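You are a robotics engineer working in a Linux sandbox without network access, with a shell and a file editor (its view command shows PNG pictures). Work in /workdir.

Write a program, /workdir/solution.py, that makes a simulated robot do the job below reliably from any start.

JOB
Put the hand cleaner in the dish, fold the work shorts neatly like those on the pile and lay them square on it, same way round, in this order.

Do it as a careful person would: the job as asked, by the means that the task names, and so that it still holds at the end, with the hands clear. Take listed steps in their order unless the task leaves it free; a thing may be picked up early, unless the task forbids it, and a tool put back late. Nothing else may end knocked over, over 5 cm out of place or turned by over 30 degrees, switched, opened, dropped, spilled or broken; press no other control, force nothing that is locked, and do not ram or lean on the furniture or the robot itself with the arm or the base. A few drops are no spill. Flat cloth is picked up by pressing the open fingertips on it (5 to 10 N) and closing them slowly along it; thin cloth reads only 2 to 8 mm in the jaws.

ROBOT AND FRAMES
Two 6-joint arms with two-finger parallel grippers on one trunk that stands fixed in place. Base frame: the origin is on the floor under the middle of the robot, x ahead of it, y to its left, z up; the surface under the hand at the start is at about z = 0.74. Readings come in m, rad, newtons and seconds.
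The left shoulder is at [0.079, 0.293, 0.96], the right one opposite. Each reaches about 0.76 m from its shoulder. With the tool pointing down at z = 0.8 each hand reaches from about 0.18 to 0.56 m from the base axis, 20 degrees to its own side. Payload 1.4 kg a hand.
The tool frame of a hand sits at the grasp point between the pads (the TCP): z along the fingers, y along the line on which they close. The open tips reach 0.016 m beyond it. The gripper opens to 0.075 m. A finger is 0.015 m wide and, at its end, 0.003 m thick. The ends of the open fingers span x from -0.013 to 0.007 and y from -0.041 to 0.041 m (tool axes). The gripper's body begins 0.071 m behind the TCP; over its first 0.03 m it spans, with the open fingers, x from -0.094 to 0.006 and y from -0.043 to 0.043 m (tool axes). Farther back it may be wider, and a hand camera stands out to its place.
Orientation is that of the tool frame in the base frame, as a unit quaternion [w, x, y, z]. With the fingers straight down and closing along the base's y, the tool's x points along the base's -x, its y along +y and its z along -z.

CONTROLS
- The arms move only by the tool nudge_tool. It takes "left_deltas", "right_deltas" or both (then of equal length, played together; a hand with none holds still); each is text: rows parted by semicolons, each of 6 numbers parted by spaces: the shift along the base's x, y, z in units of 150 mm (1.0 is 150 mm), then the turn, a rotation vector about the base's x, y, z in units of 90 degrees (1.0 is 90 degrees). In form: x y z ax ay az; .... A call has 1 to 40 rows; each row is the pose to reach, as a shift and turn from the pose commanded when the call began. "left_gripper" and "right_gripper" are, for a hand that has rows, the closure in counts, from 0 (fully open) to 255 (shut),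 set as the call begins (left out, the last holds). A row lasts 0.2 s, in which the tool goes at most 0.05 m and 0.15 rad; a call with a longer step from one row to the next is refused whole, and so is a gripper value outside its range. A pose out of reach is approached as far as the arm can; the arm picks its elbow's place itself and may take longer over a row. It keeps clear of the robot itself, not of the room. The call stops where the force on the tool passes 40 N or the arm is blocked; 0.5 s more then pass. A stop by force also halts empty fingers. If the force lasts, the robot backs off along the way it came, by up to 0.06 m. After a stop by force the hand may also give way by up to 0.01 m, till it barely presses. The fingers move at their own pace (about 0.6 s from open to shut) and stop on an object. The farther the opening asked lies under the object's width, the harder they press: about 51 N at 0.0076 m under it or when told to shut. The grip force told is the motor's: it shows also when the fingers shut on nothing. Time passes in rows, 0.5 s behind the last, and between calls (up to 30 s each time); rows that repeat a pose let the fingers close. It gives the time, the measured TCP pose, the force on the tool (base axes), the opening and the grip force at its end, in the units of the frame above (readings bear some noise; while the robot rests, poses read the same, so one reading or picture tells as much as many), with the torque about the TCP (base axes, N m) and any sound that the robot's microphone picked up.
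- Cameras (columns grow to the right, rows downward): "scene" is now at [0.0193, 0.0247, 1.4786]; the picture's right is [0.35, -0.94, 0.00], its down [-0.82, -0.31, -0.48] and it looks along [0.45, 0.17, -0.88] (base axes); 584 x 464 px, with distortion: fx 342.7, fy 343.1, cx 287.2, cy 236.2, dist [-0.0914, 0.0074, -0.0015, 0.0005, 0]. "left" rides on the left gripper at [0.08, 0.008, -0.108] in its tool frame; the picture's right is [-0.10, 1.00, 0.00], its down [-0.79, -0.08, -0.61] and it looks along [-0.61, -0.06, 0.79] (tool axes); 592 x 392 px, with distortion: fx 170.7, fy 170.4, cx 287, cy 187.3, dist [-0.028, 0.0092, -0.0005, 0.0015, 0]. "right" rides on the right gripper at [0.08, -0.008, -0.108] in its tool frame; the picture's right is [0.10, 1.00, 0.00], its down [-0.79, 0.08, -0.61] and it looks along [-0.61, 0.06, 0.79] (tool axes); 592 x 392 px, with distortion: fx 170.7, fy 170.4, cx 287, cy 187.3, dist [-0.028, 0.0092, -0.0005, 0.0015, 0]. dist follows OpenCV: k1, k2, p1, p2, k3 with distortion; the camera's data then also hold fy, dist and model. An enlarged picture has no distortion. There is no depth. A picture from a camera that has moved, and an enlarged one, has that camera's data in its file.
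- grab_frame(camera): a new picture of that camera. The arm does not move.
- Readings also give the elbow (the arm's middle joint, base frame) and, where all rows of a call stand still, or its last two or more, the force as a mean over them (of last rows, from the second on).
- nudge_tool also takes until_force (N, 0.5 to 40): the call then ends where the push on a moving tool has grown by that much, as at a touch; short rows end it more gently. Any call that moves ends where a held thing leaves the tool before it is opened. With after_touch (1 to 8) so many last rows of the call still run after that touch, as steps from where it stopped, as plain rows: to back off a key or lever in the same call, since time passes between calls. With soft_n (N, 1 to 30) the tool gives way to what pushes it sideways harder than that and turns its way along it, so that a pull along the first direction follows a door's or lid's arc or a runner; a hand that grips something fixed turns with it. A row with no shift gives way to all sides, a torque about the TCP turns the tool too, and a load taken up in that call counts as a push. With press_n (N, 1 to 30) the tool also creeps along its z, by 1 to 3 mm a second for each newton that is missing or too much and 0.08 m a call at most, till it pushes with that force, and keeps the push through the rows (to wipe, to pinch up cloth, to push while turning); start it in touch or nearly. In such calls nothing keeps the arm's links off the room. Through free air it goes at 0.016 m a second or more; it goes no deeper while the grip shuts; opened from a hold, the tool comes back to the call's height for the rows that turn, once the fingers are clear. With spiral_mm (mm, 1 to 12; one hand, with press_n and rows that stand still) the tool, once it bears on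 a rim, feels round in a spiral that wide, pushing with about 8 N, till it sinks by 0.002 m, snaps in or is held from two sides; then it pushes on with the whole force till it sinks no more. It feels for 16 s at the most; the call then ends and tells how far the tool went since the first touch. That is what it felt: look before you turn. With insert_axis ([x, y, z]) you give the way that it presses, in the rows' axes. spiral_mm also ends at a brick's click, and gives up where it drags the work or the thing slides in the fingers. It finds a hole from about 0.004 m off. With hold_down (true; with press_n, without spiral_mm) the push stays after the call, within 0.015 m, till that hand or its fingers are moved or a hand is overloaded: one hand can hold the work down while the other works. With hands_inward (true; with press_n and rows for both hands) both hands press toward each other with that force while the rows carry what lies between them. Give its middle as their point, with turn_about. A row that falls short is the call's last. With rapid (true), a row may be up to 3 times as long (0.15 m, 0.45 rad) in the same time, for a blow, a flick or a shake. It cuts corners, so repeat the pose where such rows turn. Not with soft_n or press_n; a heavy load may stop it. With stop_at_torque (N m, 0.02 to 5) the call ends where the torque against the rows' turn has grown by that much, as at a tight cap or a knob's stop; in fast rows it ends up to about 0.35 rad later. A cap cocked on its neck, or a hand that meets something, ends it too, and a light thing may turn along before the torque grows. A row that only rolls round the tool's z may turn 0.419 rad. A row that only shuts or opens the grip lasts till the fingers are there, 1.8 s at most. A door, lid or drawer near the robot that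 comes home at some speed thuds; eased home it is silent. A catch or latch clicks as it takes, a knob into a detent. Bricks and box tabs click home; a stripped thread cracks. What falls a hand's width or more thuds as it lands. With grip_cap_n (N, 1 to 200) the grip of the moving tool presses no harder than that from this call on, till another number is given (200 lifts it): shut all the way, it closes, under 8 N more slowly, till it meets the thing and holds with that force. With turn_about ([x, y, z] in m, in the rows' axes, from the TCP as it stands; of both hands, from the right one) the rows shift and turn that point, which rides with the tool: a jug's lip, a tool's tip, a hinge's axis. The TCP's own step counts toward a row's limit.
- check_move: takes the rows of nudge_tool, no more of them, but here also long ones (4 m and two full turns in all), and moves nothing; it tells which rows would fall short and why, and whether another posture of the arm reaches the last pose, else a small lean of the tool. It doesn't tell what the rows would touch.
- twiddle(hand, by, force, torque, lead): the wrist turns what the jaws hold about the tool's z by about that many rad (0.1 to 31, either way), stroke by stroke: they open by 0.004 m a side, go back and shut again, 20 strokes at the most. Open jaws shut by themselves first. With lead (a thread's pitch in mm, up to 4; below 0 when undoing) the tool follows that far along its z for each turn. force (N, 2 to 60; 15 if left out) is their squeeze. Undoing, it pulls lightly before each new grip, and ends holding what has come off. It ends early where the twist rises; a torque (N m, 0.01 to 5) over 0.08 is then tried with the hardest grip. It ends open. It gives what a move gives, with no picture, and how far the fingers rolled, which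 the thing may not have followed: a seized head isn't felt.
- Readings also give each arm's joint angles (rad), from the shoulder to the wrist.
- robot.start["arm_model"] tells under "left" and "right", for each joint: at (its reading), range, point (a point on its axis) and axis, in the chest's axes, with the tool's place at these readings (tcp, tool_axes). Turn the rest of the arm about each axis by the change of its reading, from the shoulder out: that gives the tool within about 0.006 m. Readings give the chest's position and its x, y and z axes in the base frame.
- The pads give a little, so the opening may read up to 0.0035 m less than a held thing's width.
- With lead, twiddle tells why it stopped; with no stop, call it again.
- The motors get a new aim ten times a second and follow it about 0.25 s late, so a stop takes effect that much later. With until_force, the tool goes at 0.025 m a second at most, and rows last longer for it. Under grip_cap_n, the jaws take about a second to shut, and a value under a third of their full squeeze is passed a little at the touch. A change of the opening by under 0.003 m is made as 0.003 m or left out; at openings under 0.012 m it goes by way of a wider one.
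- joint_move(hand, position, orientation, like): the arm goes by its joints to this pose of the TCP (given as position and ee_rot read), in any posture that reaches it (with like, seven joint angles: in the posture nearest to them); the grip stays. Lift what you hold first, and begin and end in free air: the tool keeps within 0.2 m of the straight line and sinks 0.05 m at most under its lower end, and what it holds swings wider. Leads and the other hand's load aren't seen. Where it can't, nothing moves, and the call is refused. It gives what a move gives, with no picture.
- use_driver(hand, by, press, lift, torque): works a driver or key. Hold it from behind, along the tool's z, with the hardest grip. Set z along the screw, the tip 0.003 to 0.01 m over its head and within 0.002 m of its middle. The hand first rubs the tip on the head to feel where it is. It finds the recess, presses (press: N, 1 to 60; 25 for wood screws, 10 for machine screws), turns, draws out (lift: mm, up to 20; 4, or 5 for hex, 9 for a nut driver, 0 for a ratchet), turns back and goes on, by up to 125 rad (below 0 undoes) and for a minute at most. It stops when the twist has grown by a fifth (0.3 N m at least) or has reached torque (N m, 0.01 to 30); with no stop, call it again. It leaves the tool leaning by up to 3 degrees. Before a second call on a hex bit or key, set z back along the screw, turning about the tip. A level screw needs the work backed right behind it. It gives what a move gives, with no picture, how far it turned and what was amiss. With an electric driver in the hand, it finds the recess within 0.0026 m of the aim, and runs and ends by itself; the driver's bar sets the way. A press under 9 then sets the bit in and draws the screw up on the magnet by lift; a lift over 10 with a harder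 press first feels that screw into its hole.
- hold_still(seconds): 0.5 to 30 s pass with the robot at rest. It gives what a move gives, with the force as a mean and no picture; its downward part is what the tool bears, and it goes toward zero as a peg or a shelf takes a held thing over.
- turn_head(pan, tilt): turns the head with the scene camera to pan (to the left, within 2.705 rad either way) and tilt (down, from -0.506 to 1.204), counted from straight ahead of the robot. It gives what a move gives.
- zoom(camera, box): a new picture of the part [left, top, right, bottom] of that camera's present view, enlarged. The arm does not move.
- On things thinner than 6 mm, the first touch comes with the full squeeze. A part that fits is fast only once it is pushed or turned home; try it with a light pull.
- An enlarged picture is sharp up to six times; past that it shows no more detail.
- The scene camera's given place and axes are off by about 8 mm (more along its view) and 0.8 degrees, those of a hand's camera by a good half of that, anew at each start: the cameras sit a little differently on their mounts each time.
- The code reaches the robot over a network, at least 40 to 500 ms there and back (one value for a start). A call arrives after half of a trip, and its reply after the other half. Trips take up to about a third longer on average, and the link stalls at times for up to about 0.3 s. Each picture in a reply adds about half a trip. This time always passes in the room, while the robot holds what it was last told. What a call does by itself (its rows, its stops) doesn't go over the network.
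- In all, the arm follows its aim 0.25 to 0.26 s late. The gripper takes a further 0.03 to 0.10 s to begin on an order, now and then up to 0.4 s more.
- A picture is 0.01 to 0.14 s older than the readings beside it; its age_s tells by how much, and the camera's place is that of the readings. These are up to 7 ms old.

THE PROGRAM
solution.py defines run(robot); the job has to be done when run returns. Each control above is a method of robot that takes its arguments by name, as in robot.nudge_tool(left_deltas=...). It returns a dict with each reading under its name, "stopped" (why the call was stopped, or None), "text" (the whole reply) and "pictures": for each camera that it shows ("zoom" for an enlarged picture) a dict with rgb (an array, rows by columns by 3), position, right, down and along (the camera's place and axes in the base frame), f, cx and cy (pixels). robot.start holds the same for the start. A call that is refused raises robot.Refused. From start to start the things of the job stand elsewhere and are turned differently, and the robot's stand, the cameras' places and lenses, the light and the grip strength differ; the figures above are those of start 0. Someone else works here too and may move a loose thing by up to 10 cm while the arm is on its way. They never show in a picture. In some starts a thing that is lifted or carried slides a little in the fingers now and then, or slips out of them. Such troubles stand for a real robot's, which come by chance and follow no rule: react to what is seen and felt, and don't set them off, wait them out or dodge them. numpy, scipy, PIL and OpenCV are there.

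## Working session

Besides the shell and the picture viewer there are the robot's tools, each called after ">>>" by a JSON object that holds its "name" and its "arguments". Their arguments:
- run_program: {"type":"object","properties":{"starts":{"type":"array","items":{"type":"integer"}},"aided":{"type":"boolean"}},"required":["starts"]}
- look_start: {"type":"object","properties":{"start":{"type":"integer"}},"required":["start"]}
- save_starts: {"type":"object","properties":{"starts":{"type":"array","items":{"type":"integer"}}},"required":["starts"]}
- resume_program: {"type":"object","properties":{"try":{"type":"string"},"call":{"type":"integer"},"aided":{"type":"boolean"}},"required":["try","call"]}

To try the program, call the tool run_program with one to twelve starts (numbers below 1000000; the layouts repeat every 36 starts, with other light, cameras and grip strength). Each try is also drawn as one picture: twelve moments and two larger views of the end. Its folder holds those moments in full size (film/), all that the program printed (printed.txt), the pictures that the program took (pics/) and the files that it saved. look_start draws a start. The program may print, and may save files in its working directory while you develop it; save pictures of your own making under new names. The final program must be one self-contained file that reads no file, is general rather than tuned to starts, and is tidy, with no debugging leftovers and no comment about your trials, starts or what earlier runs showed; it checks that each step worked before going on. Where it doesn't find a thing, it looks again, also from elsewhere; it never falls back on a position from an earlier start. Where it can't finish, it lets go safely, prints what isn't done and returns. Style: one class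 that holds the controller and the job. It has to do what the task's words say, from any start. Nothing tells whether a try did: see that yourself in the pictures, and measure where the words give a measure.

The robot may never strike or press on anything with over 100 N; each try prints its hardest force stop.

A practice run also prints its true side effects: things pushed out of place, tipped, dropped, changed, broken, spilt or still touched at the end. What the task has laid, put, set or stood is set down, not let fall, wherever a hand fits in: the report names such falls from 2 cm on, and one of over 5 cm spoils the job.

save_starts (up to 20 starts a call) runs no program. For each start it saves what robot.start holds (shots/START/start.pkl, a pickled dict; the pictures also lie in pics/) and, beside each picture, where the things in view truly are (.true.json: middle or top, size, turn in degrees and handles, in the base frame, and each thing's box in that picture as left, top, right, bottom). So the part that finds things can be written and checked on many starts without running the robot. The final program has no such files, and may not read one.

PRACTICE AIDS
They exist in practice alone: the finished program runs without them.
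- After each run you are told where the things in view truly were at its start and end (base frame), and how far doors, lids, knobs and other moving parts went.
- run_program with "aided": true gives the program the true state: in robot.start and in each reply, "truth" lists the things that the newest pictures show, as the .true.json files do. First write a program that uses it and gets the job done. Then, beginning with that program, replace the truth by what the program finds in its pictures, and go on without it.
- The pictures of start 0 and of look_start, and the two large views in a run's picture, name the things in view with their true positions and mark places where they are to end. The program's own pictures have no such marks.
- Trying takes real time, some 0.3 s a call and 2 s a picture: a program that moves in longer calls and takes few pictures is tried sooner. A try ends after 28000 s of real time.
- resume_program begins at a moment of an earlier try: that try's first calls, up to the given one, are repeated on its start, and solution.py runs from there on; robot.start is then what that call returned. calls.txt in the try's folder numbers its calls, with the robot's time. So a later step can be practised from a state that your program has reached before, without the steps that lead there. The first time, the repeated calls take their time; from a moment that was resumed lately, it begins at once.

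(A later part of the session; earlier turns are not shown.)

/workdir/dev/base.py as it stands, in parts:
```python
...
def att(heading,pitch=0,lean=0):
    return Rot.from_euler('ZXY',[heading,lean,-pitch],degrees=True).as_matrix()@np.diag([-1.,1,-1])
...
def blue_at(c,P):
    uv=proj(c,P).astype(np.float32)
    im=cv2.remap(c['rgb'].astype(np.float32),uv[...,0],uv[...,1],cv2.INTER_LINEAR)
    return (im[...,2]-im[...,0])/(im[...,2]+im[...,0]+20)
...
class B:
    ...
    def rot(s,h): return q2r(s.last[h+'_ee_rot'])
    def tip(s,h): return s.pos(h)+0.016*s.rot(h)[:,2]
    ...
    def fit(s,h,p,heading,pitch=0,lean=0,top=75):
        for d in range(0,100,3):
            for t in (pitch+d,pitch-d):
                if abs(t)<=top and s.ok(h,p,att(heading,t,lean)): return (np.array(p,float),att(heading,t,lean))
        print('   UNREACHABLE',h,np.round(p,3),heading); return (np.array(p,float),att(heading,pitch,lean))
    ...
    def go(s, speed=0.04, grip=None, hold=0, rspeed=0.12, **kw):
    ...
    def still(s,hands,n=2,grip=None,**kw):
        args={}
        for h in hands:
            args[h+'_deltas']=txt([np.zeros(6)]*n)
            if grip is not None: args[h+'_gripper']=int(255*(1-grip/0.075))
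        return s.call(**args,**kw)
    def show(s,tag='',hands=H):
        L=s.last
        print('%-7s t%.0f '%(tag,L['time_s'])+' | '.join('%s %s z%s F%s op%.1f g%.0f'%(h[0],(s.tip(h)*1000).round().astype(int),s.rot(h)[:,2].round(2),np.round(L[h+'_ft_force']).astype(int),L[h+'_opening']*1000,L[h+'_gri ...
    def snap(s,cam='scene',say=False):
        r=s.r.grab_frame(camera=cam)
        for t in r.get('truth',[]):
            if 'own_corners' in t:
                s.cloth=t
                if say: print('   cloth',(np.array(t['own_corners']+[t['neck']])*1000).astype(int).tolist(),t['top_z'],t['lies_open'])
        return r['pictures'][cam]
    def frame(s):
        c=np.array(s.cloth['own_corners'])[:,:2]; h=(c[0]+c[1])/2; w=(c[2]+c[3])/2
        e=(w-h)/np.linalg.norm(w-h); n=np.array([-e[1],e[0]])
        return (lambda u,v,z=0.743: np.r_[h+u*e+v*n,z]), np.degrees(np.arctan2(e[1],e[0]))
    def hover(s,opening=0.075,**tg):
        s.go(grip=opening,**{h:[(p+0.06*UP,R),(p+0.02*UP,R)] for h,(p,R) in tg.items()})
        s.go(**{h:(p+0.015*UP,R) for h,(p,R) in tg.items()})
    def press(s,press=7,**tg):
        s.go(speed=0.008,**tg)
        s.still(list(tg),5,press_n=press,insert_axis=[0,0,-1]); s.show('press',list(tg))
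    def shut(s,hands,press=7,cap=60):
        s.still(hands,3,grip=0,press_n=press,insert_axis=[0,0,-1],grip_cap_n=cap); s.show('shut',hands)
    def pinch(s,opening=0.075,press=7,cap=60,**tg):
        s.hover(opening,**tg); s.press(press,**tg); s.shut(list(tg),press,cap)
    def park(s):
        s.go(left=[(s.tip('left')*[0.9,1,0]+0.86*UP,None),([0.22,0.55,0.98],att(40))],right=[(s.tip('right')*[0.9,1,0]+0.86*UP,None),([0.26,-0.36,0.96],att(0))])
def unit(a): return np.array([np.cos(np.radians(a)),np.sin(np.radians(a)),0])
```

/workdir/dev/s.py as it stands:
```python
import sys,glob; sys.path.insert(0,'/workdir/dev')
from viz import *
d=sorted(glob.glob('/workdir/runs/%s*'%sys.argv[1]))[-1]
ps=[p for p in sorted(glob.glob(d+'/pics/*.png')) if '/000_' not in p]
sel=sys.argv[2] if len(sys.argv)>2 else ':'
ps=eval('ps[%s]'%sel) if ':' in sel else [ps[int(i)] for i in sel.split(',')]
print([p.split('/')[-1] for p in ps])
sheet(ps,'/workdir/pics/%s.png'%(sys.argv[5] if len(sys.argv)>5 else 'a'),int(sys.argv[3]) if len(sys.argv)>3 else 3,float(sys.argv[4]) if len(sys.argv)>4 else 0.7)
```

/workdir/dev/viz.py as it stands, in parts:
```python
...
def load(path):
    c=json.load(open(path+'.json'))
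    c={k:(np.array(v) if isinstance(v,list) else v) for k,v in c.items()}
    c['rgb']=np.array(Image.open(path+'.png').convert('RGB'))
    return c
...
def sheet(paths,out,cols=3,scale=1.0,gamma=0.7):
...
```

View /workdir/pics/a.png

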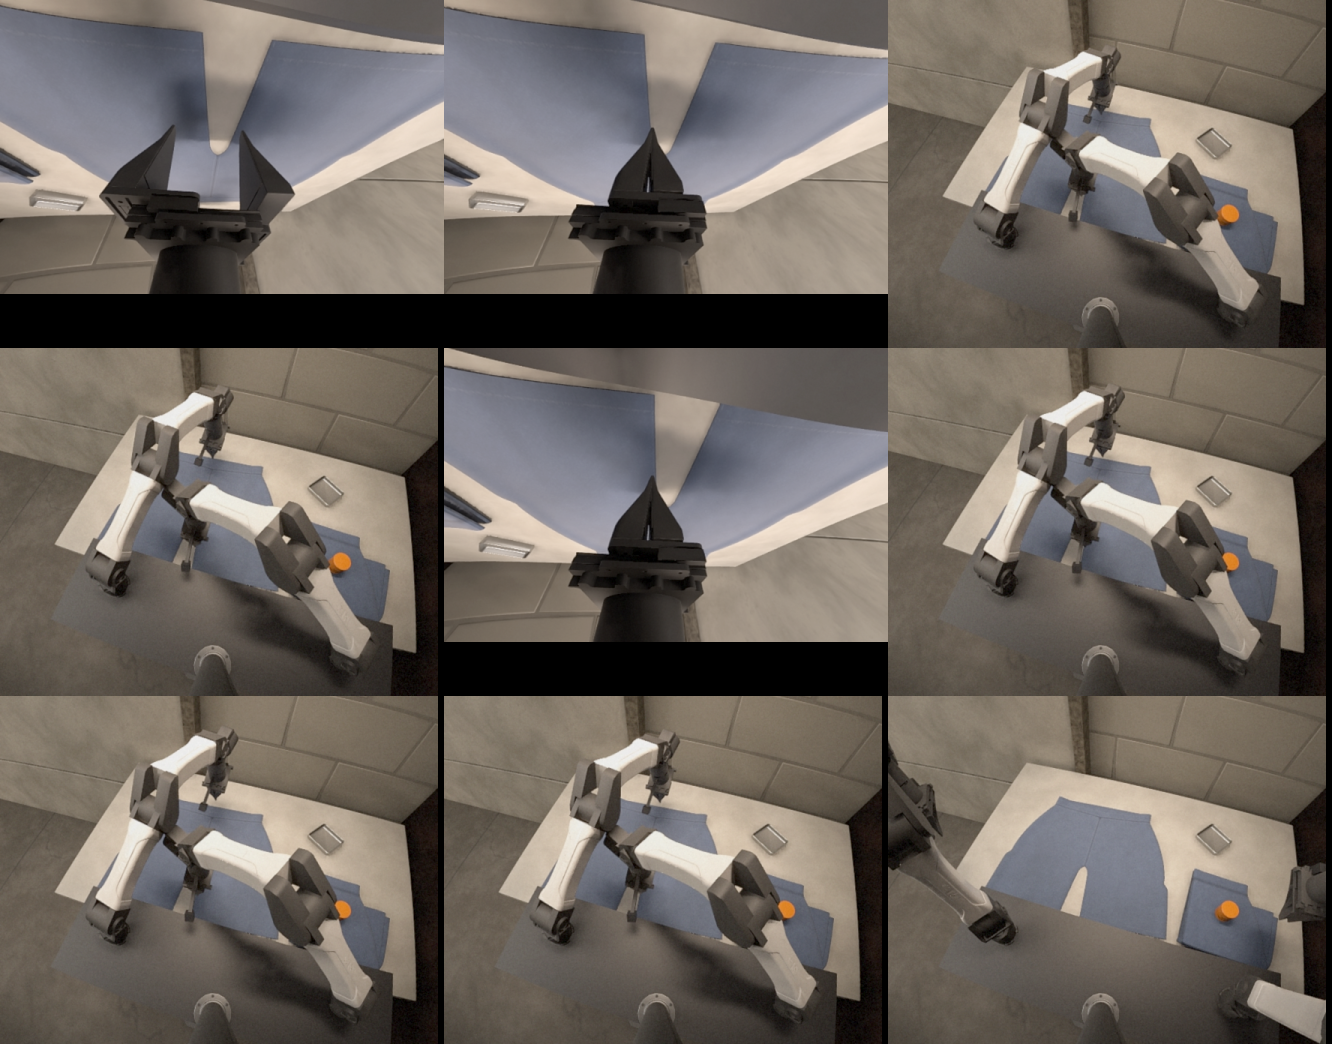

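```bash
cd /workdir; python3 - <<'EOF'
s=open('dev/base.py').read()
i=s.index('    def park(s):'); j=s.index('def unit(a)')
s=s[:i]+'''    def park(s,hands=H):
        tg={}
        for h in hands:
            k=1 if h=='left' else -1; t=s.tip(h)
            tg[h]=[(np.r_[0.06+(t[0]-0.06)*0.9 if t[0]>0.35 else t[0],t[1],max(t[2],0.86)],None),([0.36,0.34*k,1.0],att(8*k,25)),([0.40,0.36*k,1.2],att(10*k,70))]
        s.go(speed=0.047,rspeed=0.145,**tg)
'''+s[j:]
open('dev/base.py','w').write(s)
EOF
cat dev/base.py > solution.py; cat >> solution.py <<'EOF'
def run(robot):
    b=B(robot)
    robot.turn_head(pan=0.3,tilt=1.1)
    b.park(['right'])
    b.snap(say=True)
    P,a=b.frame(); e,n=unit(a),unit(a+90)
    L=(P(0.215,0.292),att(a))
    b.hover(0.05,left=L); b.snap('left')
    b.press(left=L); b.shut(['left']); b.snap('left')
    b.go(speed=0.02,left=[(P(0.215,0.24,0.80),att(a)),(P(0.215,0.1,0.85),att(a))]); b.snap(say=True)
    b.go(speed=0.02,left=[(P(0.215,-0.1,0.84),att(a))]); b.snap(say=True)
    b.go(speed=0.02,left=[(P(0.215,-0.22,0.80),att(a,10)),(P(0.215,-0.275,0.755),att(a,15))]); b.show('laid',['left']); b.snap('left')
    b.still(['left'],3,grip=0.03); b.snap('left')
    b.go(speed=0.02,left=(b.tip('left')+0.05*UP-0.01*n,None))
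    b.park(['left']); b.snap(say=True)
    robot.zoom(camera='scene',box=[150,110,400,310])
EOF
```

```text
(no output)
```

>>> {"name": "run_program", "arguments": {"starts": [2], "aided": true}}

```text
start 2: the program ran to its end; ended at 29 s after 22 calls; force stops 0; side effects: none; picture: runs/008_start2/film.png
truly, at the start (base frame, m): hand cleaner middle [0.371, -0.301, 0.798], turned -89.0 degrees; dish top [0.72, -0.162, 0.744], turned -78.0 degrees; blue work shorts middle [0.468, 0.24, 0.743], its own corners (two of the hem, then the upper outer ends) [[0.214, 0.544, 0.746], [0.247, -0.089, 0.746], [0.72, 0.054, 0.747], [0.699, 0.447, 0.751]], the middle of its top edge [0.71, 0.252, 0.742], 100% lying open; folded blue shorts middle [0.376, -0.344, 0.764], turned -88.0 degrees; folded blue shorts middle [0.356, -0.347, 0.748], turned -90.0 degrees
truly, at the end (base frame, m): hand cleaner middle [0.371, -0.301, 0.798], turned -89.0 degrees; dish top [0.72, -0.162, 0.744], turned -78.0 degrees; blue work shorts middle [0.465, 0.259, 0.742], its own corners (two of the hem, then the upper outer ends) [[0.214, 0.564, 0.743], [0.249, -0.072, 0.744], [0.713, 0.072, 0.745], [0.695, 0.466, 0.75]], the middle of its top edge [0.706, 0.271, 0.742], 100% lying open; folded blue shorts middle [0.376, -0.344, 0.764], turned -88.0 degrees; folded blue shorts middle [0.356, -0.347, 0.748], turned -90.0 degrees
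   cloth [[214, 544, 746], [247, -89, 746], [720, 54, 747], [699, 447, 751], [710, 252, 742]] 0.758 1.0
press   t11 l [432 530 743] z[ 0. -0. -1.] F[-4 -3  6] op49.9 g0
shut    t13 l [433 527 742] z[ 0.01 -0.02 -1.  ] F[-1 -2  9] op0.0 g46
   cloth [[214, 564, 743], [249, -72, 744], [713, 72, 745], [695, 466, 750], [706, 271, 742]] 0.757 1.0
   cloth [[214, 564, 743], [249, -72, 744], [713, 72, 745], [695, 466, 750], [706, 271, 742]] 0.757 1.0
laid    t22 l [459 -38 757] z[ 0.25  0.02 -0.97] F[ 4 -3  1] op0.0 g46
   cloth [[214, 564, 743], [249, -72, 744], [713, 72, 745], [695, 466, 750], [706, 271, 742]] 0.757 1.0
```

```bash
cd /workdir; python3 dev/s.py "" 0: 3 0.75
```

```text
['003_scene.png', '006_left.png', '011_left.png', '014_scene.png', '016_scene.png', '018_left.png', '020_left.png', '024_scene.png', '025_zoom.png']
```

View /workdir/pics/a.png

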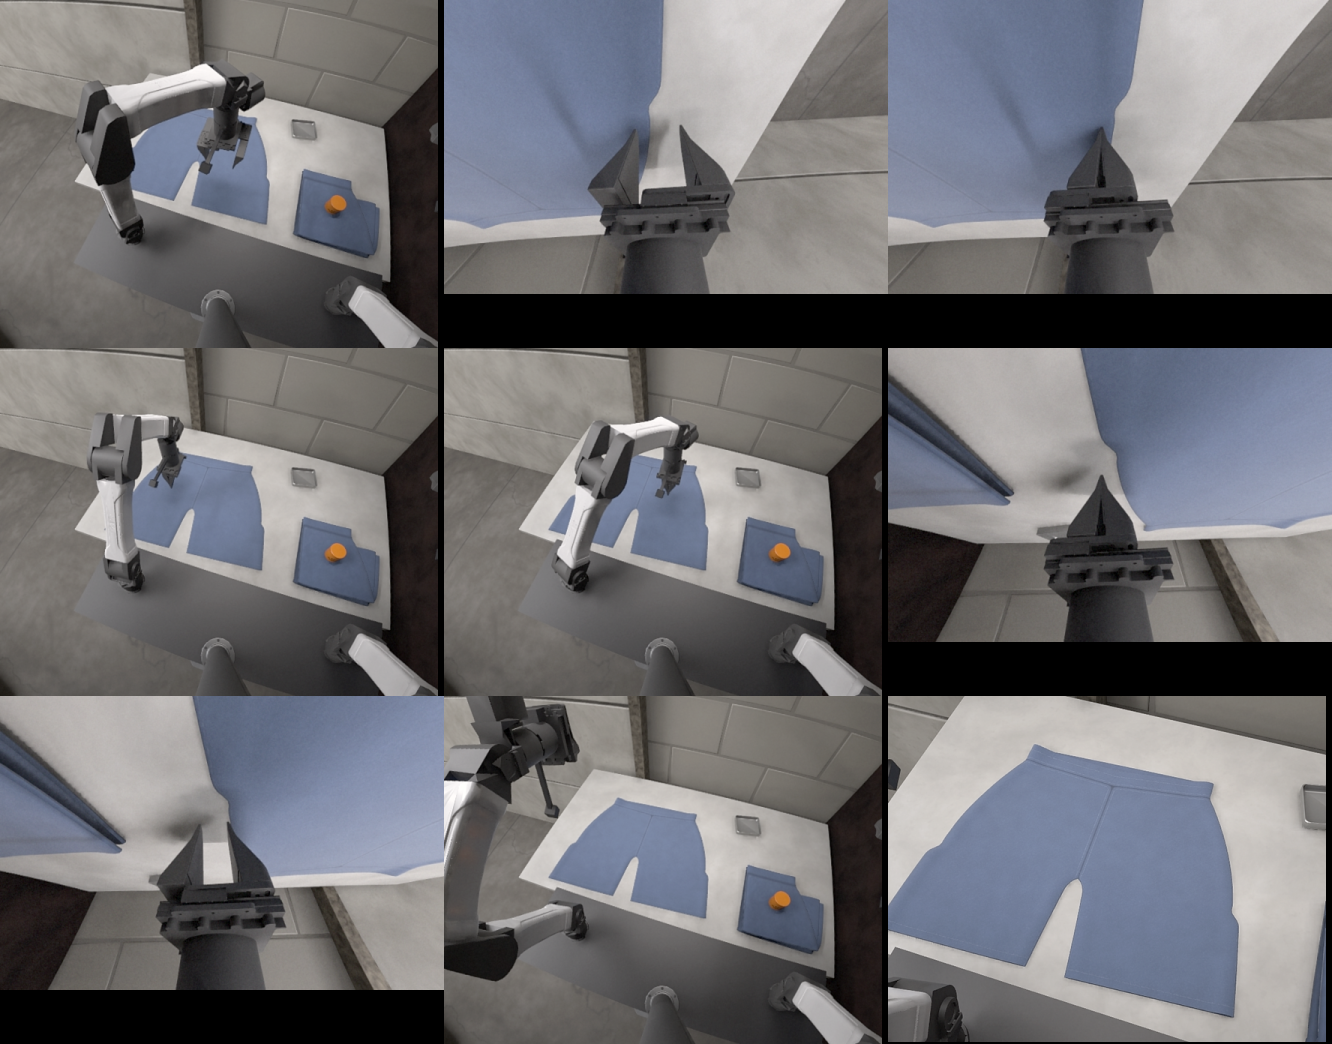

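```bash
cd /workdir; cat >> dev/base.py <<'EOF'
def edge_off(b,h,out,z=0.743,back=(0.0,)):
    c=b.snap(h); v=np.arange(-0.018,0.09,0.001); t=b.tip(h)*[1,1,0]+z*UP; x=b.rot(h)[:,0]*[1,1,0]; x/=np.linalg.norm(x)
    bl=blue_at(c,np.array([[t+d*x+s*out for s in v] for d in back]))
    return t,np.median([v[np.nonzero(r>0.08)[0].max()] for r in bl])
EOF
cat dev/base.py > solution.py; cat >> solution.py <<'EOF'
def run(robot):
    b=B(robot)
    robot.turn_head(pan=0.3,tilt=1.1)
    b.park(['right'])
    b.snap(say=True)
    P,a=b.frame(); e,n=unit(a),unit(a+90)
    L=(P(0.215,0.255),att(a))
    b.hover(0.036,left=L); t,d=edge_off(b,'left',n,back=(-0.003,0,0.003)); print('edge',t,d)
    L=(t+(d-0.028)*n,att(a))
    b.press(left=L); b.shut(['left']); b.snap('left')
    b.go(speed=0.02,left=[(P(0.215,0.22,0.80),att(a)),(P(0.215,0.1,0.85),att(a))]); b.snap(say=True)
    b.go(speed=0.02,left=[(P(0.215,-0.1,0.84),att(a))]); b.snap(say=True)
    b.go(speed=0.02,left=[(P(0.215,-0.20,0.80),att(a,10)),(P(0.215,-0.25,0.765),att(a,15))]); b.show('laid',['left']); b.snap('left')
    b.still(['left'],3,grip=0.03); b.snap('left')
    b.go(speed=0.02,left=(b.tip('left')+0.05*UP-0.01*n,None))
    b.park(['left']); b.snap(say=True)
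    robot.zoom(camera='scene',box=[150,110,400,310])
EOF
```

```text
(no output)
```

>>> {"name": "run_program", "arguments": {"starts": [2], "aided": true}}

```text
start 2: the program ran to its end; ended at 28 s after 22 calls; force stops 0; side effects: none; picture: runs/009_start2/film.png
truly, at the start (base frame, m): hand cleaner middle [0.371, -0.301, 0.798], turned -89.0 degrees; dish top [0.72, -0.162, 0.744], turned -78.0 degrees; blue work shorts middle [0.468, 0.24, 0.743], its own corners (two of the hem, then the upper outer ends) [[0.214, 0.544, 0.746], [0.247, -0.089, 0.746], [0.72, 0.054, 0.747], [0.699, 0.447, 0.751]], the middle of its top edge [0.71, 0.252, 0.742], 100% lying open; folded blue shorts middle [0.376, -0.344, 0.764], turned -88.0 degrees; folded blue shorts middle [0.356, -0.347, 0.748], turned -90.0 degrees
truly, at the end (base frame, m): hand cleaner middle [0.371, -0.301, 0.798], turned -89.0 degrees; dish top [0.72, -0.162, 0.744], turned -78.0 degrees; blue work shorts middle [0.478, 0.119, 0.747], its own corners (two of the hem, then the upper outer ends) [[0.383, 0.182, 0.759], [0.248, -0.081, 0.742], [0.716, 0.065, 0.745], [0.696, 0.091, 0.78]], the middle of its top edge [0.705, 0.261, 0.745], 53% lying open; folded blue shorts middle [0.376, -0.344, 0.764], turned -88.0 degrees; folded blue shorts middle [0.356, -0.347, 0.748], turned -90.0 degrees
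   cloth [[214, 544, 746], [247, -89, 746], [720, 54, 747], [699, 447, 751], [710, 252, 742]] 0.758 1.0
edge [0.43289866 0.49196397 0.743     ] 0.02500000000000004
press   t10 l [432 491 743] z[-0.  0. -1.] F[-4 -2  8] op36.1 g0
shut    t12 l [432 489 742] z[ 0.   -0.01 -1.  ] F[-2 -2  9] op2.0 g60
   cloth [[336, 505, 742], [250, -79, 744], [714, 65, 746], [686, 427, 793], [707, 263, 742]] 0.83 0.86
   cloth [[354, 275, 758], [250, -80, 744], [714, 65, 746], [695, 187, 773], [707, 263, 742]] 0.864 0.64
laid    t20 l [455  -6 765] z[ 0.24  0.04 -0.97] F[-8  8  0] op2.0 g60
   cloth [[383, 182, 759], [248, -81, 742], [716, 65, 745], [696, 91, 780], [705, 261, 745]] 0.788 0.53
```

```bash
cd /workdir; python3 dev/s.py "" 2,3,4,5,6,8 3 0.75
```

```text
['011_left.png', '013_scene.png', '015_scene.png', '017_left.png', '019_left.png', '024_zoom.png']
```

View /workdir/pics/a.png

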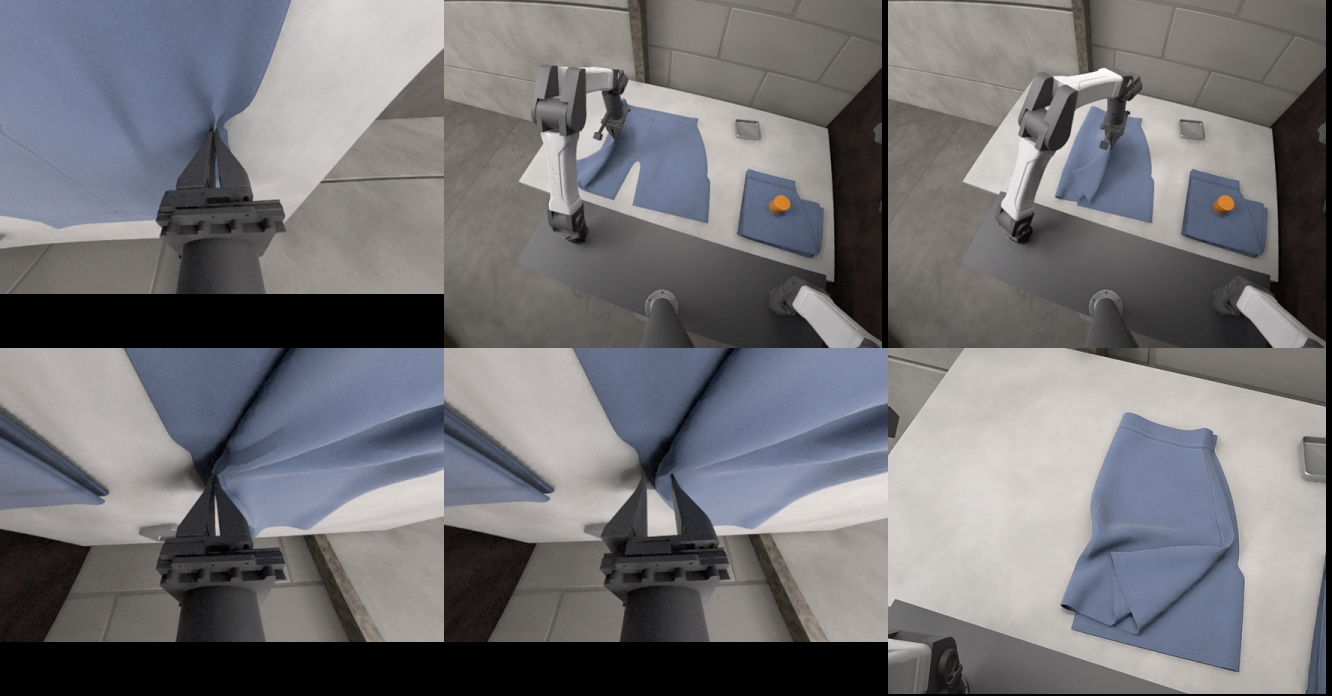

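```bash
cd /workdir; cat dev/base.py > solution.py; cat >> solution.py <<'EOF'
def run(robot):
    b=B(robot)
    b.go(left=[([0.36,0.3,1.0],att(0,25)),([0.5,0.15,0.88],att(-60,10))])
    for k,(p,hd,F) in enumerate([((0.55,0.10),-75,20),((0.53,0.18),-90,10),((0.52,0.14),0,30)]):
        L=b.fit('left',[p[0],p[1],0.80],hd,0); L=(np.r_[p,0.747],L[1])
        b.hover(0.075,left=L); b.press(F,left=L); b.shut(['left'],F)
        b.go(speed=0.02,left=(L[0]+[-0.02,0,0.08],None)); b.show('lift',['left']); b.snap('left'); b.snap(say=True)
        b.go(speed=0.02,left=(L[0]+[0,0,0.01],None)); b.still(['left'],3,grip=0.075)
        b.go(left=(L[0]+[0,0,0.06],None))
    b.park(['left']);robot.zoom(camera='scene',box=[150,110,400,310])
EOF
```

```text
(no output)
```

>>> {"name": "resume_program", "arguments": {"try": "009_start2", "call": 21, "aided": true}}

```text
start 2: the program ran to its end; ended at 76 s after 36 calls; force stops 0; side effects: none; picture: runs/010_start2/film.png
truly, at the start (base frame, m): hand cleaner middle [0.371, -0.301, 0.798], turned -89.0 degrees; dish top [0.72, -0.162, 0.744], turned -78.0 degrees; blue work shorts middle [0.468, 0.24, 0.743], its own corners (two of the hem, then the upper outer ends) [[0.214, 0.544, 0.746], [0.247, -0.089, 0.746], [0.72, 0.054, 0.747], [0.699, 0.447, 0.751]], the middle of its top edge [0.71, 0.252, 0.742], 100% lying open; folded blue shorts middle [0.376, -0.344, 0.764], turned -88.0 degrees; folded blue shorts middle [0.356, -0.347, 0.748], turned -90.0 degrees
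truly, at the end (base frame, m): hand cleaner middle [0.371, -0.301, 0.798], turned -89.0 degrees; dish top [0.72, -0.162, 0.744], turned -78.0 degrees; blue work shorts middle [0.494, 0.127, 0.75], its own corners (two of the hem, then the upper outer ends) [[0.42, 0.189, 0.758], [0.31, -0.083, 0.743], [0.689, 0.075, 0.745], [0.67, 0.095, 0.777]], the middle of its top edge [0.669, 0.269, 0.746], 44% lying open; folded blue shorts middle [0.376, -0.344, 0.764], turned -88.0 degrees; folded blue shorts middle [0.356, -0.347, 0.748], turned -90.0 degrees
press   t36 l [553  97 745] z[ 0.07 -0.21 -0.98] F[0 1 7] op75.0 g0
shut    t39 l [566  90 741] z[ 0.11 -0.22 -0.97] F[-12   5  18] op8.1 g60
lift    t41 l [522 106 755] z[ 0.07 -0.21 -0.98] F[2 0 0] op7.7 g58
   cloth [[385, 179, 759], [296, -102, 743], [669, 45, 746], [648, 75, 785], [692, 239, 749]] 0.791 0.48
press   t49 l [534 179 744] z[ 0.01 -0.   -1.  ] F[ 2 -1  6] op74.8 g0
shut    t52 l [538 181 742] z[ 0.03  0.01 -1.  ] F[-5  1 11] op7.7 g57
lift    t54 l [507 185 784] z[ 0.    0.02 -1.  ] F[ 7 -1 -2] op7.5 g56
   cloth [[409, 190, 758], [296, -82, 743], [646, 67, 746], [628, 92, 777], [637, 262, 747]] 0.825 0.41
press   t65 l [513 143 748] z[ 0.02  0.01 -1.  ] F[-3  0 12] op75.0 g0
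shut    t67 l [523 145 744] z[ 0.05  0.02 -1.  ] F[-7  2 26] op7.3 g48
lift    t69 l [511 142 748] z[ 0.09  0.01 -1.  ] F[ 8 -2  2] op6.2 g41
   cloth [[421, 188, 756], [311, -83, 743], [688, 75, 746], [664, 106, 783], [663, 270, 748]] 0.809 0.42
```

```bash
cd /workdir; python3 dev/s.py "" -7: 4 0.6
```

```text
['036_left.png', '037_scene.png', '049_left.png', '050_scene.png', '062_left.png', '063_scene.png', '069_zoom.png']
```

View /workdir/pics/a.png

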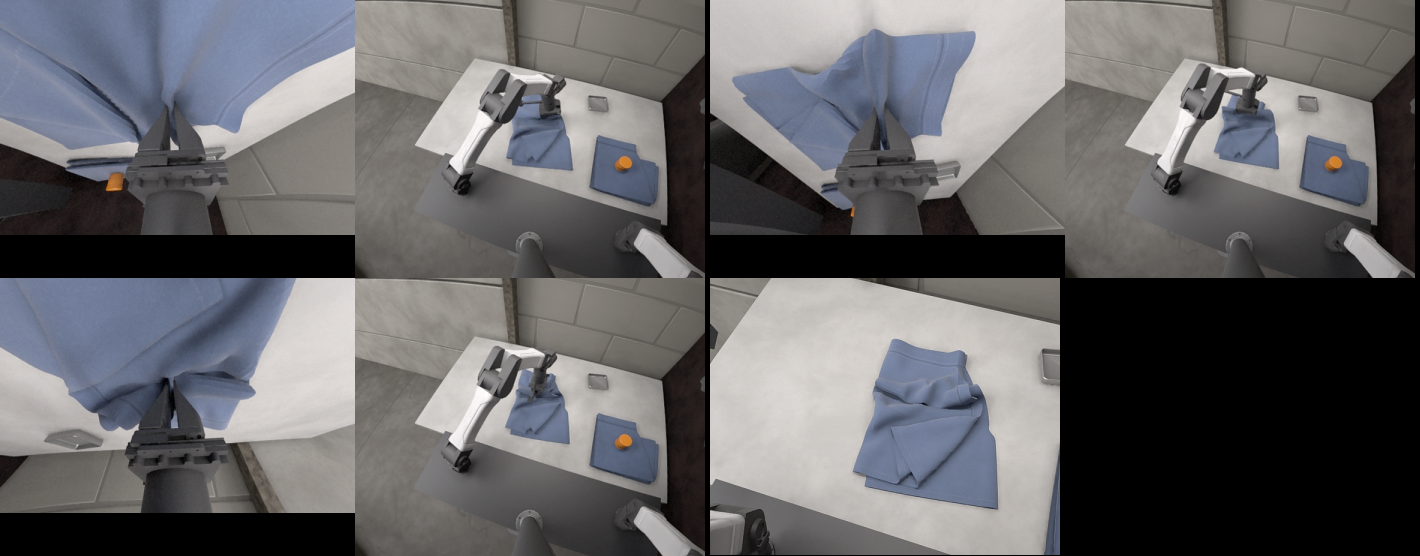

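```bash
cd /workdir; python3 - <<'EOF'
s=open('dev/base.py').read()
s=s.replace("s.go(speed=0.008,**tg)\n        s.still(list(tg),5,","s.go(speed=0.008,**{h:(p-0.0012*press*UP,R) for h,(p,R) in tg.items()})\n        s.still(list(tg),4,")
s=s.replace("    def pinch(s,","""    def unload(s,hands,dz=0.04):
        s.go(speed=0.02,**{h:(s.tip(h)+dz*UP,None) for h in hands})
    def pinch(s,""")
s+='''
def key(robot,starts):
    for i in starts:
        if pickle.load(open('/workdir/shots/%d/start.pkl'%i,'rb'))['left_position']==robot.start['left_position']: return starts.index(i)
def EDGE(u): return np.interp(u,[0,0.17,0.2,0.3,0.4,0.45,0.49],[0.317,0.303,0.287,0.272,0.228,0.198,0.197])
'''
open('dev/base.py','w').write(s)
import pickle
print({i:pickle.load(open(f'shots/{i}/start.pkl','rb'))['left_position'][0] for i in (2,3,6,8,14,18,19,27)})
EOF
cat dev/base.py > solution.py; cat >> solution.py <<'EOF'
def run(robot):
    b=B(robot)
    u,hh={0.3116:(0.11,0.11),0.3522:(0.11,0.23),0.3103:(0.16,0.18),0.3353:(0.06,0.16)}[robot.start['left_position'][0]]
    b.cloth=[t for t in robot.start['truth'] if 'neck' in t][0]
    P,a=b.frame(); e,n=unit(a),unit(a+90); w=EDGE(u)
    L=(P(u,w-0.01),att(a+88))
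    b.go(grip=0.036,speed=0.047,rspeed=0.145,left=[(L[0]+0.1*UP,L[1])],right=[([0.36,-0.34,1.0],att(-8,25))])
    b.go(left=(L[0]+0.012*UP,L[1]))
    t,d=edge_off(b,'left',n,back=(0,)); print('edge',u,hh,t.round(3),d)
    L=(t+(d-0.010)*n,L[1])
    b.press(9,left=L); b.shut(['left'],9); b.unload(['left'])
    path=[]
    for th in np.radians([35,60,90,120,145,165]):
        p=P(u,(w-0.01)*np.cos(th),0.748+hh*np.sin(th)); az=np.degrees(np.arctan2(p[1]-0.3,p[0]-0.06))
        path.append((p,att(min(a+88,az+108))))
    path.append((P(u,-w+0.015,0.762),path[-1][1]))
    b.go(speed=0.03,left=path); b.show('laid',['left'])
    b.still(['left'],2,grip=0.03)
    b.go(speed=0.047,rspeed=0.145,left=[(b.tip('left')+0.06*UP,None),([0.3,0.2,0.98],att(20,15)),([0.3,0.5,1.1],att(35,40))]); b.snap(say=True)
    robot.zoom(camera='scene',box=[170,110,420,310])
EOF
```

```text
{2: 0.3116, 3: 0.3522, 6: 0.3103, 8: 0.3353, 14: 0.307, 18: 0.2968, 19: 0.3076, 27: 0.3149}
```

>>> {"name": "run_program", "arguments": {"starts": [2,3,6,8], "aided": true}}

```text
start 2: the program ran to its end; ended at 21 s after 12 calls; force stops 0; side effects: none; picture: runs/011_start2/film.png
truly, at the start (base frame, m): hand cleaner middle [0.371, -0.301, 0.798], turned -89.0 degrees; dish top [0.72, -0.162, 0.744], turned -78.0 degrees; blue work shorts middle [0.468, 0.24, 0.743], its own corners (two of the hem, then the upper outer ends) [[0.214, 0.544, 0.746], [0.247, -0.089, 0.746], [0.72, 0.054, 0.747], [0.699, 0.447, 0.751]], the middle of its top edge [0.71, 0.252, 0.742], 100% lying open; folded blue shorts middle [0.376, -0.344, 0.764], turned -88.0 degrees; folded blue shorts middle [0.356, -0.347, 0.748], turned -90.0 degrees
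truly, at the end (base frame, m): hand cleaner middle [0.371, -0.301, 0.798], turned -89.0 degrees; dish top [0.72, -0.162, 0.744], turned -78.0 degrees; blue work shorts middle [0.466, 0.09, 0.747], its own corners (two of the hem, then the upper outer ends) [[0.344, 0.025, 0.762], [0.249, -0.102, 0.742], [0.718, 0.056, 0.745], [0.593, 0.204, 0.762]], the middle of its top edge [0.696, 0.227, 0.767], 49% lying open; folded blue shorts middle [0.376, -0.344, 0.764], turned -88.0 degrees; folded blue shorts middle [0.356, -0.347, 0.748], turned -90.0 degrees
edge 0.11 0.11 [0.33  0.535 0.743] -0.0019999999999999844
press   t7 l [329 530 743] z[ 0.    0.01 -1.  ] F[-3  0 11] op36.1 g0
shut    t9 l [330 529 743] z[ 0.01  0.   -1.  ] F[-3  0 10] op2.4 g44
laid    t16 l [357 -53 768] z[ 0.    0.02 -1.  ] F[0 4 1] op2.4 g44
   cloth [[344, 25, 762], [249, -102, 742], [718, 56, 745], [593, 204, 762], [696, 227, 767]] 0.778 0.49

start 3: the program ran to its end; ended at 30 s after 12 calls; force stops 0; side effects: none; picture: runs/011_start3/film.png
truly, at the start (base frame, m): hand cleaner middle [0.367, -0.229, 0.798], turned -87.0 degrees; dish top [0.697, -0.221, 0.744], turned -113.0 degrees; blue work shorts middle [0.468, 0.24, 0.743], its own corners (two of the hem, then the upper outer ends) [[0.214, 0.544, 0.746], [0.247, -0.089, 0.746], [0.72, 0.054, 0.747], [0.699, 0.447, 0.751]], the middle of its top edge [0.71, 0.252, 0.742], 100% lying open; folded blue shorts middle [0.373, -0.272, 0.764], turned -86.0 degrees; folded blue shorts middle [0.355, -0.273, 0.748], turned -88.0 degrees
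truly, at the end (base frame, m): hand cleaner middle [0.367, -0.229, 0.798], turned -87.0 degrees; dish top [0.697, -0.221, 0.744], turned -113.0 degrees; blue work shorts middle [0.469, 0.24, 0.742], its own corners (two of the hem, then the upper outer ends) [[0.225, 0.548, 0.744], [0.247, -0.09, 0.744], [0.72, 0.054, 0.745], [0.698, 0.448, 0.749]], the middle of its top edge [0.71, 0.253, 0.742], 100% lying open; folded blue shorts middle [0.373, -0.272, 0.764], turned -86.0 degrees; folded blue shorts middle [0.355, -0.273, 0.748], turned -88.0 degrees
edge 0.11 0.23 [0.331 0.537 0.743] -0.0019999999999999844
press   t8 l [331 531 743] z[ 0.01  0.01 -1.  ] F[-1  5 11] op36.0 g0
shut    t15 l [335 529 743] z[ 0.02  0.   -1.  ] F[ 0  4 13] op0.0 g11
   ! stopped in row 3 (left hand): the held thing left the tool; the commanded pose is now the measured one
laid    t24 l [358 -63 771] z[ 0.   -0.02 -1.  ] F[0 0 2] op0.0 g11
   cloth [[225, 548, 744], [247, -90, 744], [720, 54, 745], [698, 448, 749], [710, 253, 742]] 0.757 1.0

start 6: the program ran to its end; ended at 25 s after 12 calls; force stops 0; side effects: none; picture: runs/011_start6/film.png
truly, at the start (base frame, m): hand cleaner middle [0.358, -0.275, 0.798], turned -92.0 degrees; dish top [0.709, -0.159, 0.744], turned -124.0 degrees; blue work shorts middle [0.468, 0.24, 0.743], its own corners (two of the hem, then the upper outer ends) [[0.214, 0.544, 0.746], [0.247, -0.089, 0.746], [0.72, 0.054, 0.747], [0.699, 0.447, 0.751]], the middle of its top edge [0.71, 0.252, 0.742], 100% lying open; folded blue shorts middle [0.361, -0.319, 0.764], turned -90.0 degrees; folded blue shorts middle [0.341, -0.32, 0.748], turned -93.0 degrees
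truly, at the end (base frame, m): hand cleaner middle [0.358, -0.275, 0.798], turned -92.0 degrees; dish top [0.709, -0.159, 0.744], turned -124.0 degrees; blue work shorts middle [0.468, 0.101, 0.748], its own corners (two of the hem, then the upper outer ends) [[0.43, 0.082, 0.761], [0.248, -0.091, 0.743], [0.718, 0.061, 0.745], [0.519, 0.234, 0.762]], the middle of its top edge [0.695, 0.223, 0.77], 49% lying open; folded blue shorts middle [0.361, -0.319, 0.764], turned -90.0 degrees; folded blue shorts middle [0.341, -0.32, 0.748], turned -93.0 degrees
edge 0.16 0.18 [0.379 0.532 0.743] 0.004000000000000021
press   t7 l [378 529 741] z[ 0.  0. -1.] F[0 2 9] op36.1 g1
shut    t13 l [381 526 740] z[ 0.02 -0.01 -1.  ] F[-2  0 12] op6.3 g6
laid    t20 l [406 -48 772] z[ 0.    0.02 -1.  ] F[-2  4  1] op2.5 g53
   cloth [[430, 82, 761], [248, -91, 743], [718, 61, 745], [519, 234, 762], [695, 223, 770]] 0.786 0.49

start 8: the program ran to its end; ended at 23 s after 12 calls; force stops 0; side effects: none; picture: runs/011_start8/film.png
truly, at the start (base frame, m): hand cleaner middle [0.371, -0.239, 0.798], turned -90.0 degrees; dish top [0.637, -0.09, 0.744], turned -113.0 degrees; blue work shorts middle [0.468, 0.24, 0.743], its own corners (two of the hem, then the upper outer ends) [[0.214, 0.544, 0.746], [0.247, -0.089, 0.746], [0.72, 0.054, 0.747], [0.699, 0.447, 0.751]], the middle of its top edge [0.71, 0.252, 0.742], 100% lying open; folded blue shorts middle [0.375, -0.283, 0.764], turned -89.0 degrees; folded blue shorts middle [0.355, -0.286, 0.748], turned -92.0 degrees; dish middle [0.637, -0.09, 0.75], turned -113.0 degrees
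truly, at the end (base frame, m): hand cleaner middle [0.371, -0.239, 0.798], turned -90.0 degrees; dish top [0.637, -0.09, 0.744], turned -113.0 degrees; blue work shorts middle [0.449, 0.123, 0.747], its own corners (two of the hem, then the upper outer ends) [[0.283, 0.029, 0.761], [0.252, -0.1, 0.742], [0.716, 0.07, 0.745], [0.495, 0.327, 0.75]], the middle of its top edge [0.675, 0.264, 0.748], 56% lying open; folded blue shorts middle [0.375, -0.283, 0.764], turned -89.0 degrees; folded blue shorts middle [0.355, -0.286, 0.748], turned -92.0 degrees
edge 0.06 0.16 [0.279 0.536 0.743] 0.02700000000000004
press   t8 l [275 538 740] z[ 0.   -0.05 -1.  ] F[-3 -4 11] op36.0 g0
shut    t10 l [276 539 739] z[ 0.01 -0.06 -1.  ] F[-1 -2 12] op3.4 g57
laid    t18 l [310 -48 770] z[ 0.02  0.04 -1.  ] F[-4  8  2] op3.4 g57
   cloth [[283, 29, 761], [252, -100, 742], [716, 70, 745], [495, 327, 750], [675, 264, 748]] 0.783 0.56
```

```bash
cd /workdir; cat > dev/last.py <<'EOF'
import sys,glob,os; sys.path.insert(0,'/workdir/dev')
from viz import *
n=int(sys.argv[1]); pat=sys.argv[2] if len(sys.argv)>2 else 'zoom'
ds=sorted(glob.glob('/workdir/runs/*'),key=os.path.getmtime)[-n:]
print([d.split('/')[-1] for d in ds])
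sheet([sorted(glob.glob(d+'/pics/*%s.png'%pat))[-1] for d in ds],'/workdir/pics/a.png',int(sys.argv[3]) if len(sys.argv)>3 else 2,float(sys.argv[4]) if len(sys.argv)>4 else 0.8)
EOF
python3 dev/last.py 4
```

```text
['011_start3', '011_start2', '011_start8', '011_start6']
```

View /workdir/pics/a.png

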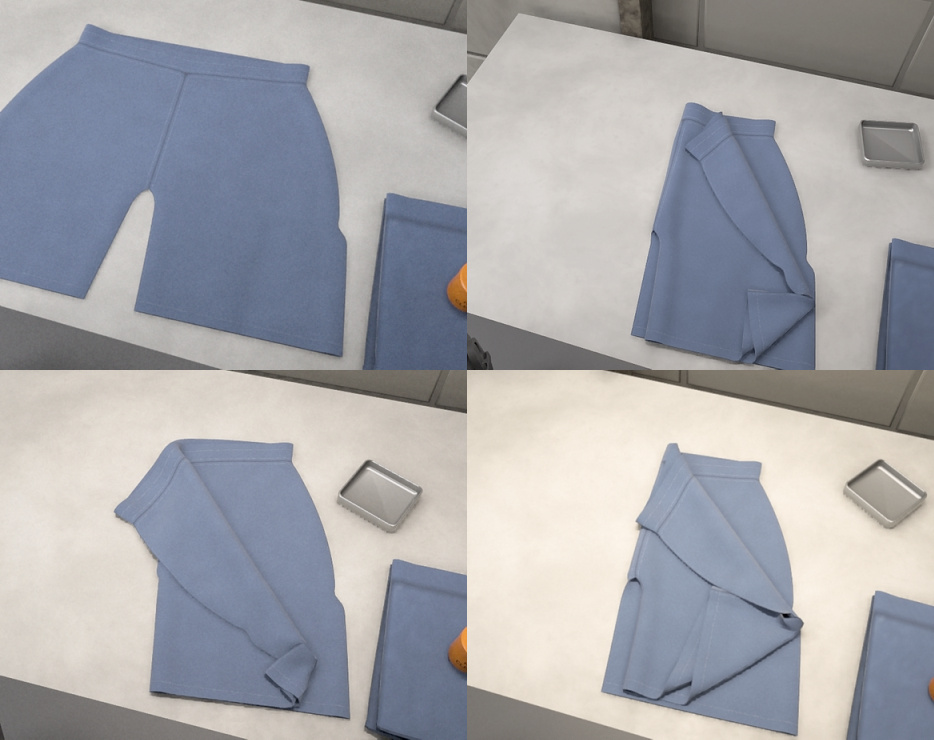

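```bash
cd /workdir; python3 - <<'EOF'
s=open('dev/base.py').read()
s=s.replace("s.still(hands,3,grip=0,press_n=press,insert_axis=[0,0,-1],grip_cap_n=cap)","s.still(hands,4,grip=0,press_n=press,insert_axis=[0,0,-1])")
s+='''
def azim(h,p): return np.degrees(np.arctan2(p[1]-(0.3 if h=='left' else -0.3),p[0]-0.06))
def zoom(b,box=(170,110,420,310)): b.r.zoom(camera='scene',box=list(box))
def aside(b): b.go(speed=0.047,rspeed=0.145,left=[(b.tip('left')+0.06*UP-0.04*b.rot('left')[:,2],None),([0.3,0.3,0.98],att(20,15)),([0.3,0.5,1.1],att(35,40))]); b.snap(say=True); zoom(b)
'''
open('dev/base.py','w').write(s)
EOF
cat dev/base.py > solution.py; cat >> solution.py <<'EOF'
def run(robot):
    b=B(robot)
    b.cloth=[t for t in robot.start['truth'] if 'neck' in t][0]
    P,a=b.frame(); e,n=unit(a),unit(a+90)
    u,w=0.03,0.295
    L=(P(u,w),att(a+118))
    b.go(grip=0.04,speed=0.047,rspeed=0.145,left=[(L[0]+0.1*UP+[0.03,0,0],L[1])],right=[([0.36,-0.34,1.0],att(-8,25))])
    b.go(left=(L[0]+0.012*UP,L[1])); b.snap('left')
    b.press(9,left=L); b.shut(['left'],9); b.unload(['left']); b.snap('left')
    path=[]
    for th,pit in zip(np.radians([35,60,90,120,145,165]),[0,0,0,5,10,15]):
        p=P(u+0.02*np.sin(th),w*np.cos(th),0.748+0.16*np.sin(th))
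        path.append(b.fit('left',p,min(a+118-63*th/np.pi,azim('left',p)+105),pit))
    path.append((P(u,-w,0.76),path[-1][1]))
    b.go(speed=0.03,left=path); b.show('laid',['left'])
    b.still(['left'],2,grip=0.03)
    aside(b)
    c=np.array(b.cloth['own_corners']); neck=np.array(b.cloth['neck']); k=c[3]
    d1=(neck-k)*[1,1,0]; d1/=np.linalg.norm(d1); d2=(c[0]-k)*[1,1,0]; d2/=np.linalg.norm(d2)
    p=k+0.02*d1+0.03*d2; p[2]=0.744
    L=(p,att(-40))
    b.hover(0.04,left=L); b.snap('left'); b.press(9,left=L); b.shut(['left'],9); b.unload(['left']); b.snap('left')
    q=c[2]-0.03*e+0.02*n
    path=[b.fit('left',p+(q-p)*(1-np.cos(th))/2+0.1*np.sin(th)*UP+0.012*UP,-40+20*th/np.pi,40*th/np.pi) for th in np.radians([45,70,95,120,145,170])]
    b.go(speed=0.025,left=path); b.show('laid',['left']); b.snap('left')
    b.still(['left'],2,grip=0.03)
    aside(b)
EOF
```

```text
(no output)
```

>>> {"name": "run_program", "arguments": {"starts": [2], "aided": true}}

```text
start 2: the program ran to its end; ended at 42 s after 27 calls; force stops 0; side effects: none; picture: runs/012_start2/film.png
truly, at the start (base frame, m): hand cleaner middle [0.371, -0.301, 0.798], turned -89.0 degrees; dish top [0.72, -0.162, 0.744], turned -78.0 degrees; blue work shorts middle [0.468, 0.24, 0.743], its own corners (two of the hem, then the upper outer ends) [[0.214, 0.544, 0.746], [0.247, -0.089, 0.746], [0.72, 0.054, 0.747], [0.699, 0.447, 0.751]], the middle of its top edge [0.71, 0.252, 0.742], 100% lying open; folded blue shorts middle [0.376, -0.344, 0.764], turned -88.0 degrees; folded blue shorts middle [0.356, -0.347, 0.748], turned -90.0 degrees
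truly, at the end (base frame, m): hand cleaner middle [0.371, -0.301, 0.798], turned -89.0 degrees; dish top [0.72, -0.162, 0.744], turned -78.0 degrees; blue work shorts middle [0.469, 0.24, 0.742], its own corners (two of the hem, then the upper outer ends) [[0.227, 0.549, 0.743], [0.247, -0.09, 0.745], [0.72, 0.053, 0.745], [0.699, 0.447, 0.75]], the middle of its top edge [0.71, 0.252, 0.742], 100% lying open; folded blue shorts middle [0.376, -0.344, 0.764], turned -88.0 degrees; folded blue shorts middle [0.356, -0.347, 0.748], turned -90.0 degrees
press   t8 l [248 524 744] z[ 0.01 -0.01 -1.  ] F[-1 -1 12] op40.0 g0
shut    t10 l [247 521 743] z[ 0.01 -0.02 -1.  ] F[-1 -1 12] op0.0 g46
laid    t17 l [273 -56 765] z[ 0.18  0.2  -0.96] F[0 3 0] op0.0 g46
   cloth [[227, 549, 743], [247, -90, 745], [720, 53, 745], [699, 447, 750], [710, 252, 742]] 0.757 1.0
   ! left hand out of reach, approached as far as the arm can: row 10 (row 10: joint 4 at its end (1 is at the shoulder); short by 0.037 m and 0.122 rad)
   ! left hand out of reach, approached as far as the arm can: row 1 (row 1: the arm can't take that pose from this posture; short by 0.032 m and 0.087 rad)
   ! left hand out of reach, approached as far as the arm can: row 1 (row 1: the arm can't take that pose from this posture; short by 0.005 m and 0.017 rad)
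press   t29 l [561 453 873] z[ 0.23  0.02 -0.97] F[-3  0 -1] op40.0 g0
shut    t30 l [561 453 866] z[ 0.24  0.02 -0.97] F[3 1 1] op0.0 g46
   ! left hand out of reach, approached as far as the arm can: row 3 (row 3: joint 4 at its end (1 is at the shoulder); short by 0.007 m and 0.0 rad)
laid    t37 l [688  78 781] z[ 0.61 -0.22 -0.76] F[-6  2  1] op0.0 g46
   cloth [[227, 549, 743], [247, -90, 745], [720, 53, 745], [699, 447, 750], [710, 252, 742]] 0.757 1.0
```

```bash
cd /workdir; python3 dev/s.py "" 0,1,3,4,6,8 3 0.75
```

```text
['003_left.png', '010_left.png', '017_zoom.png', '020_left.png', '029_left.png', '034_zoom.png']
```

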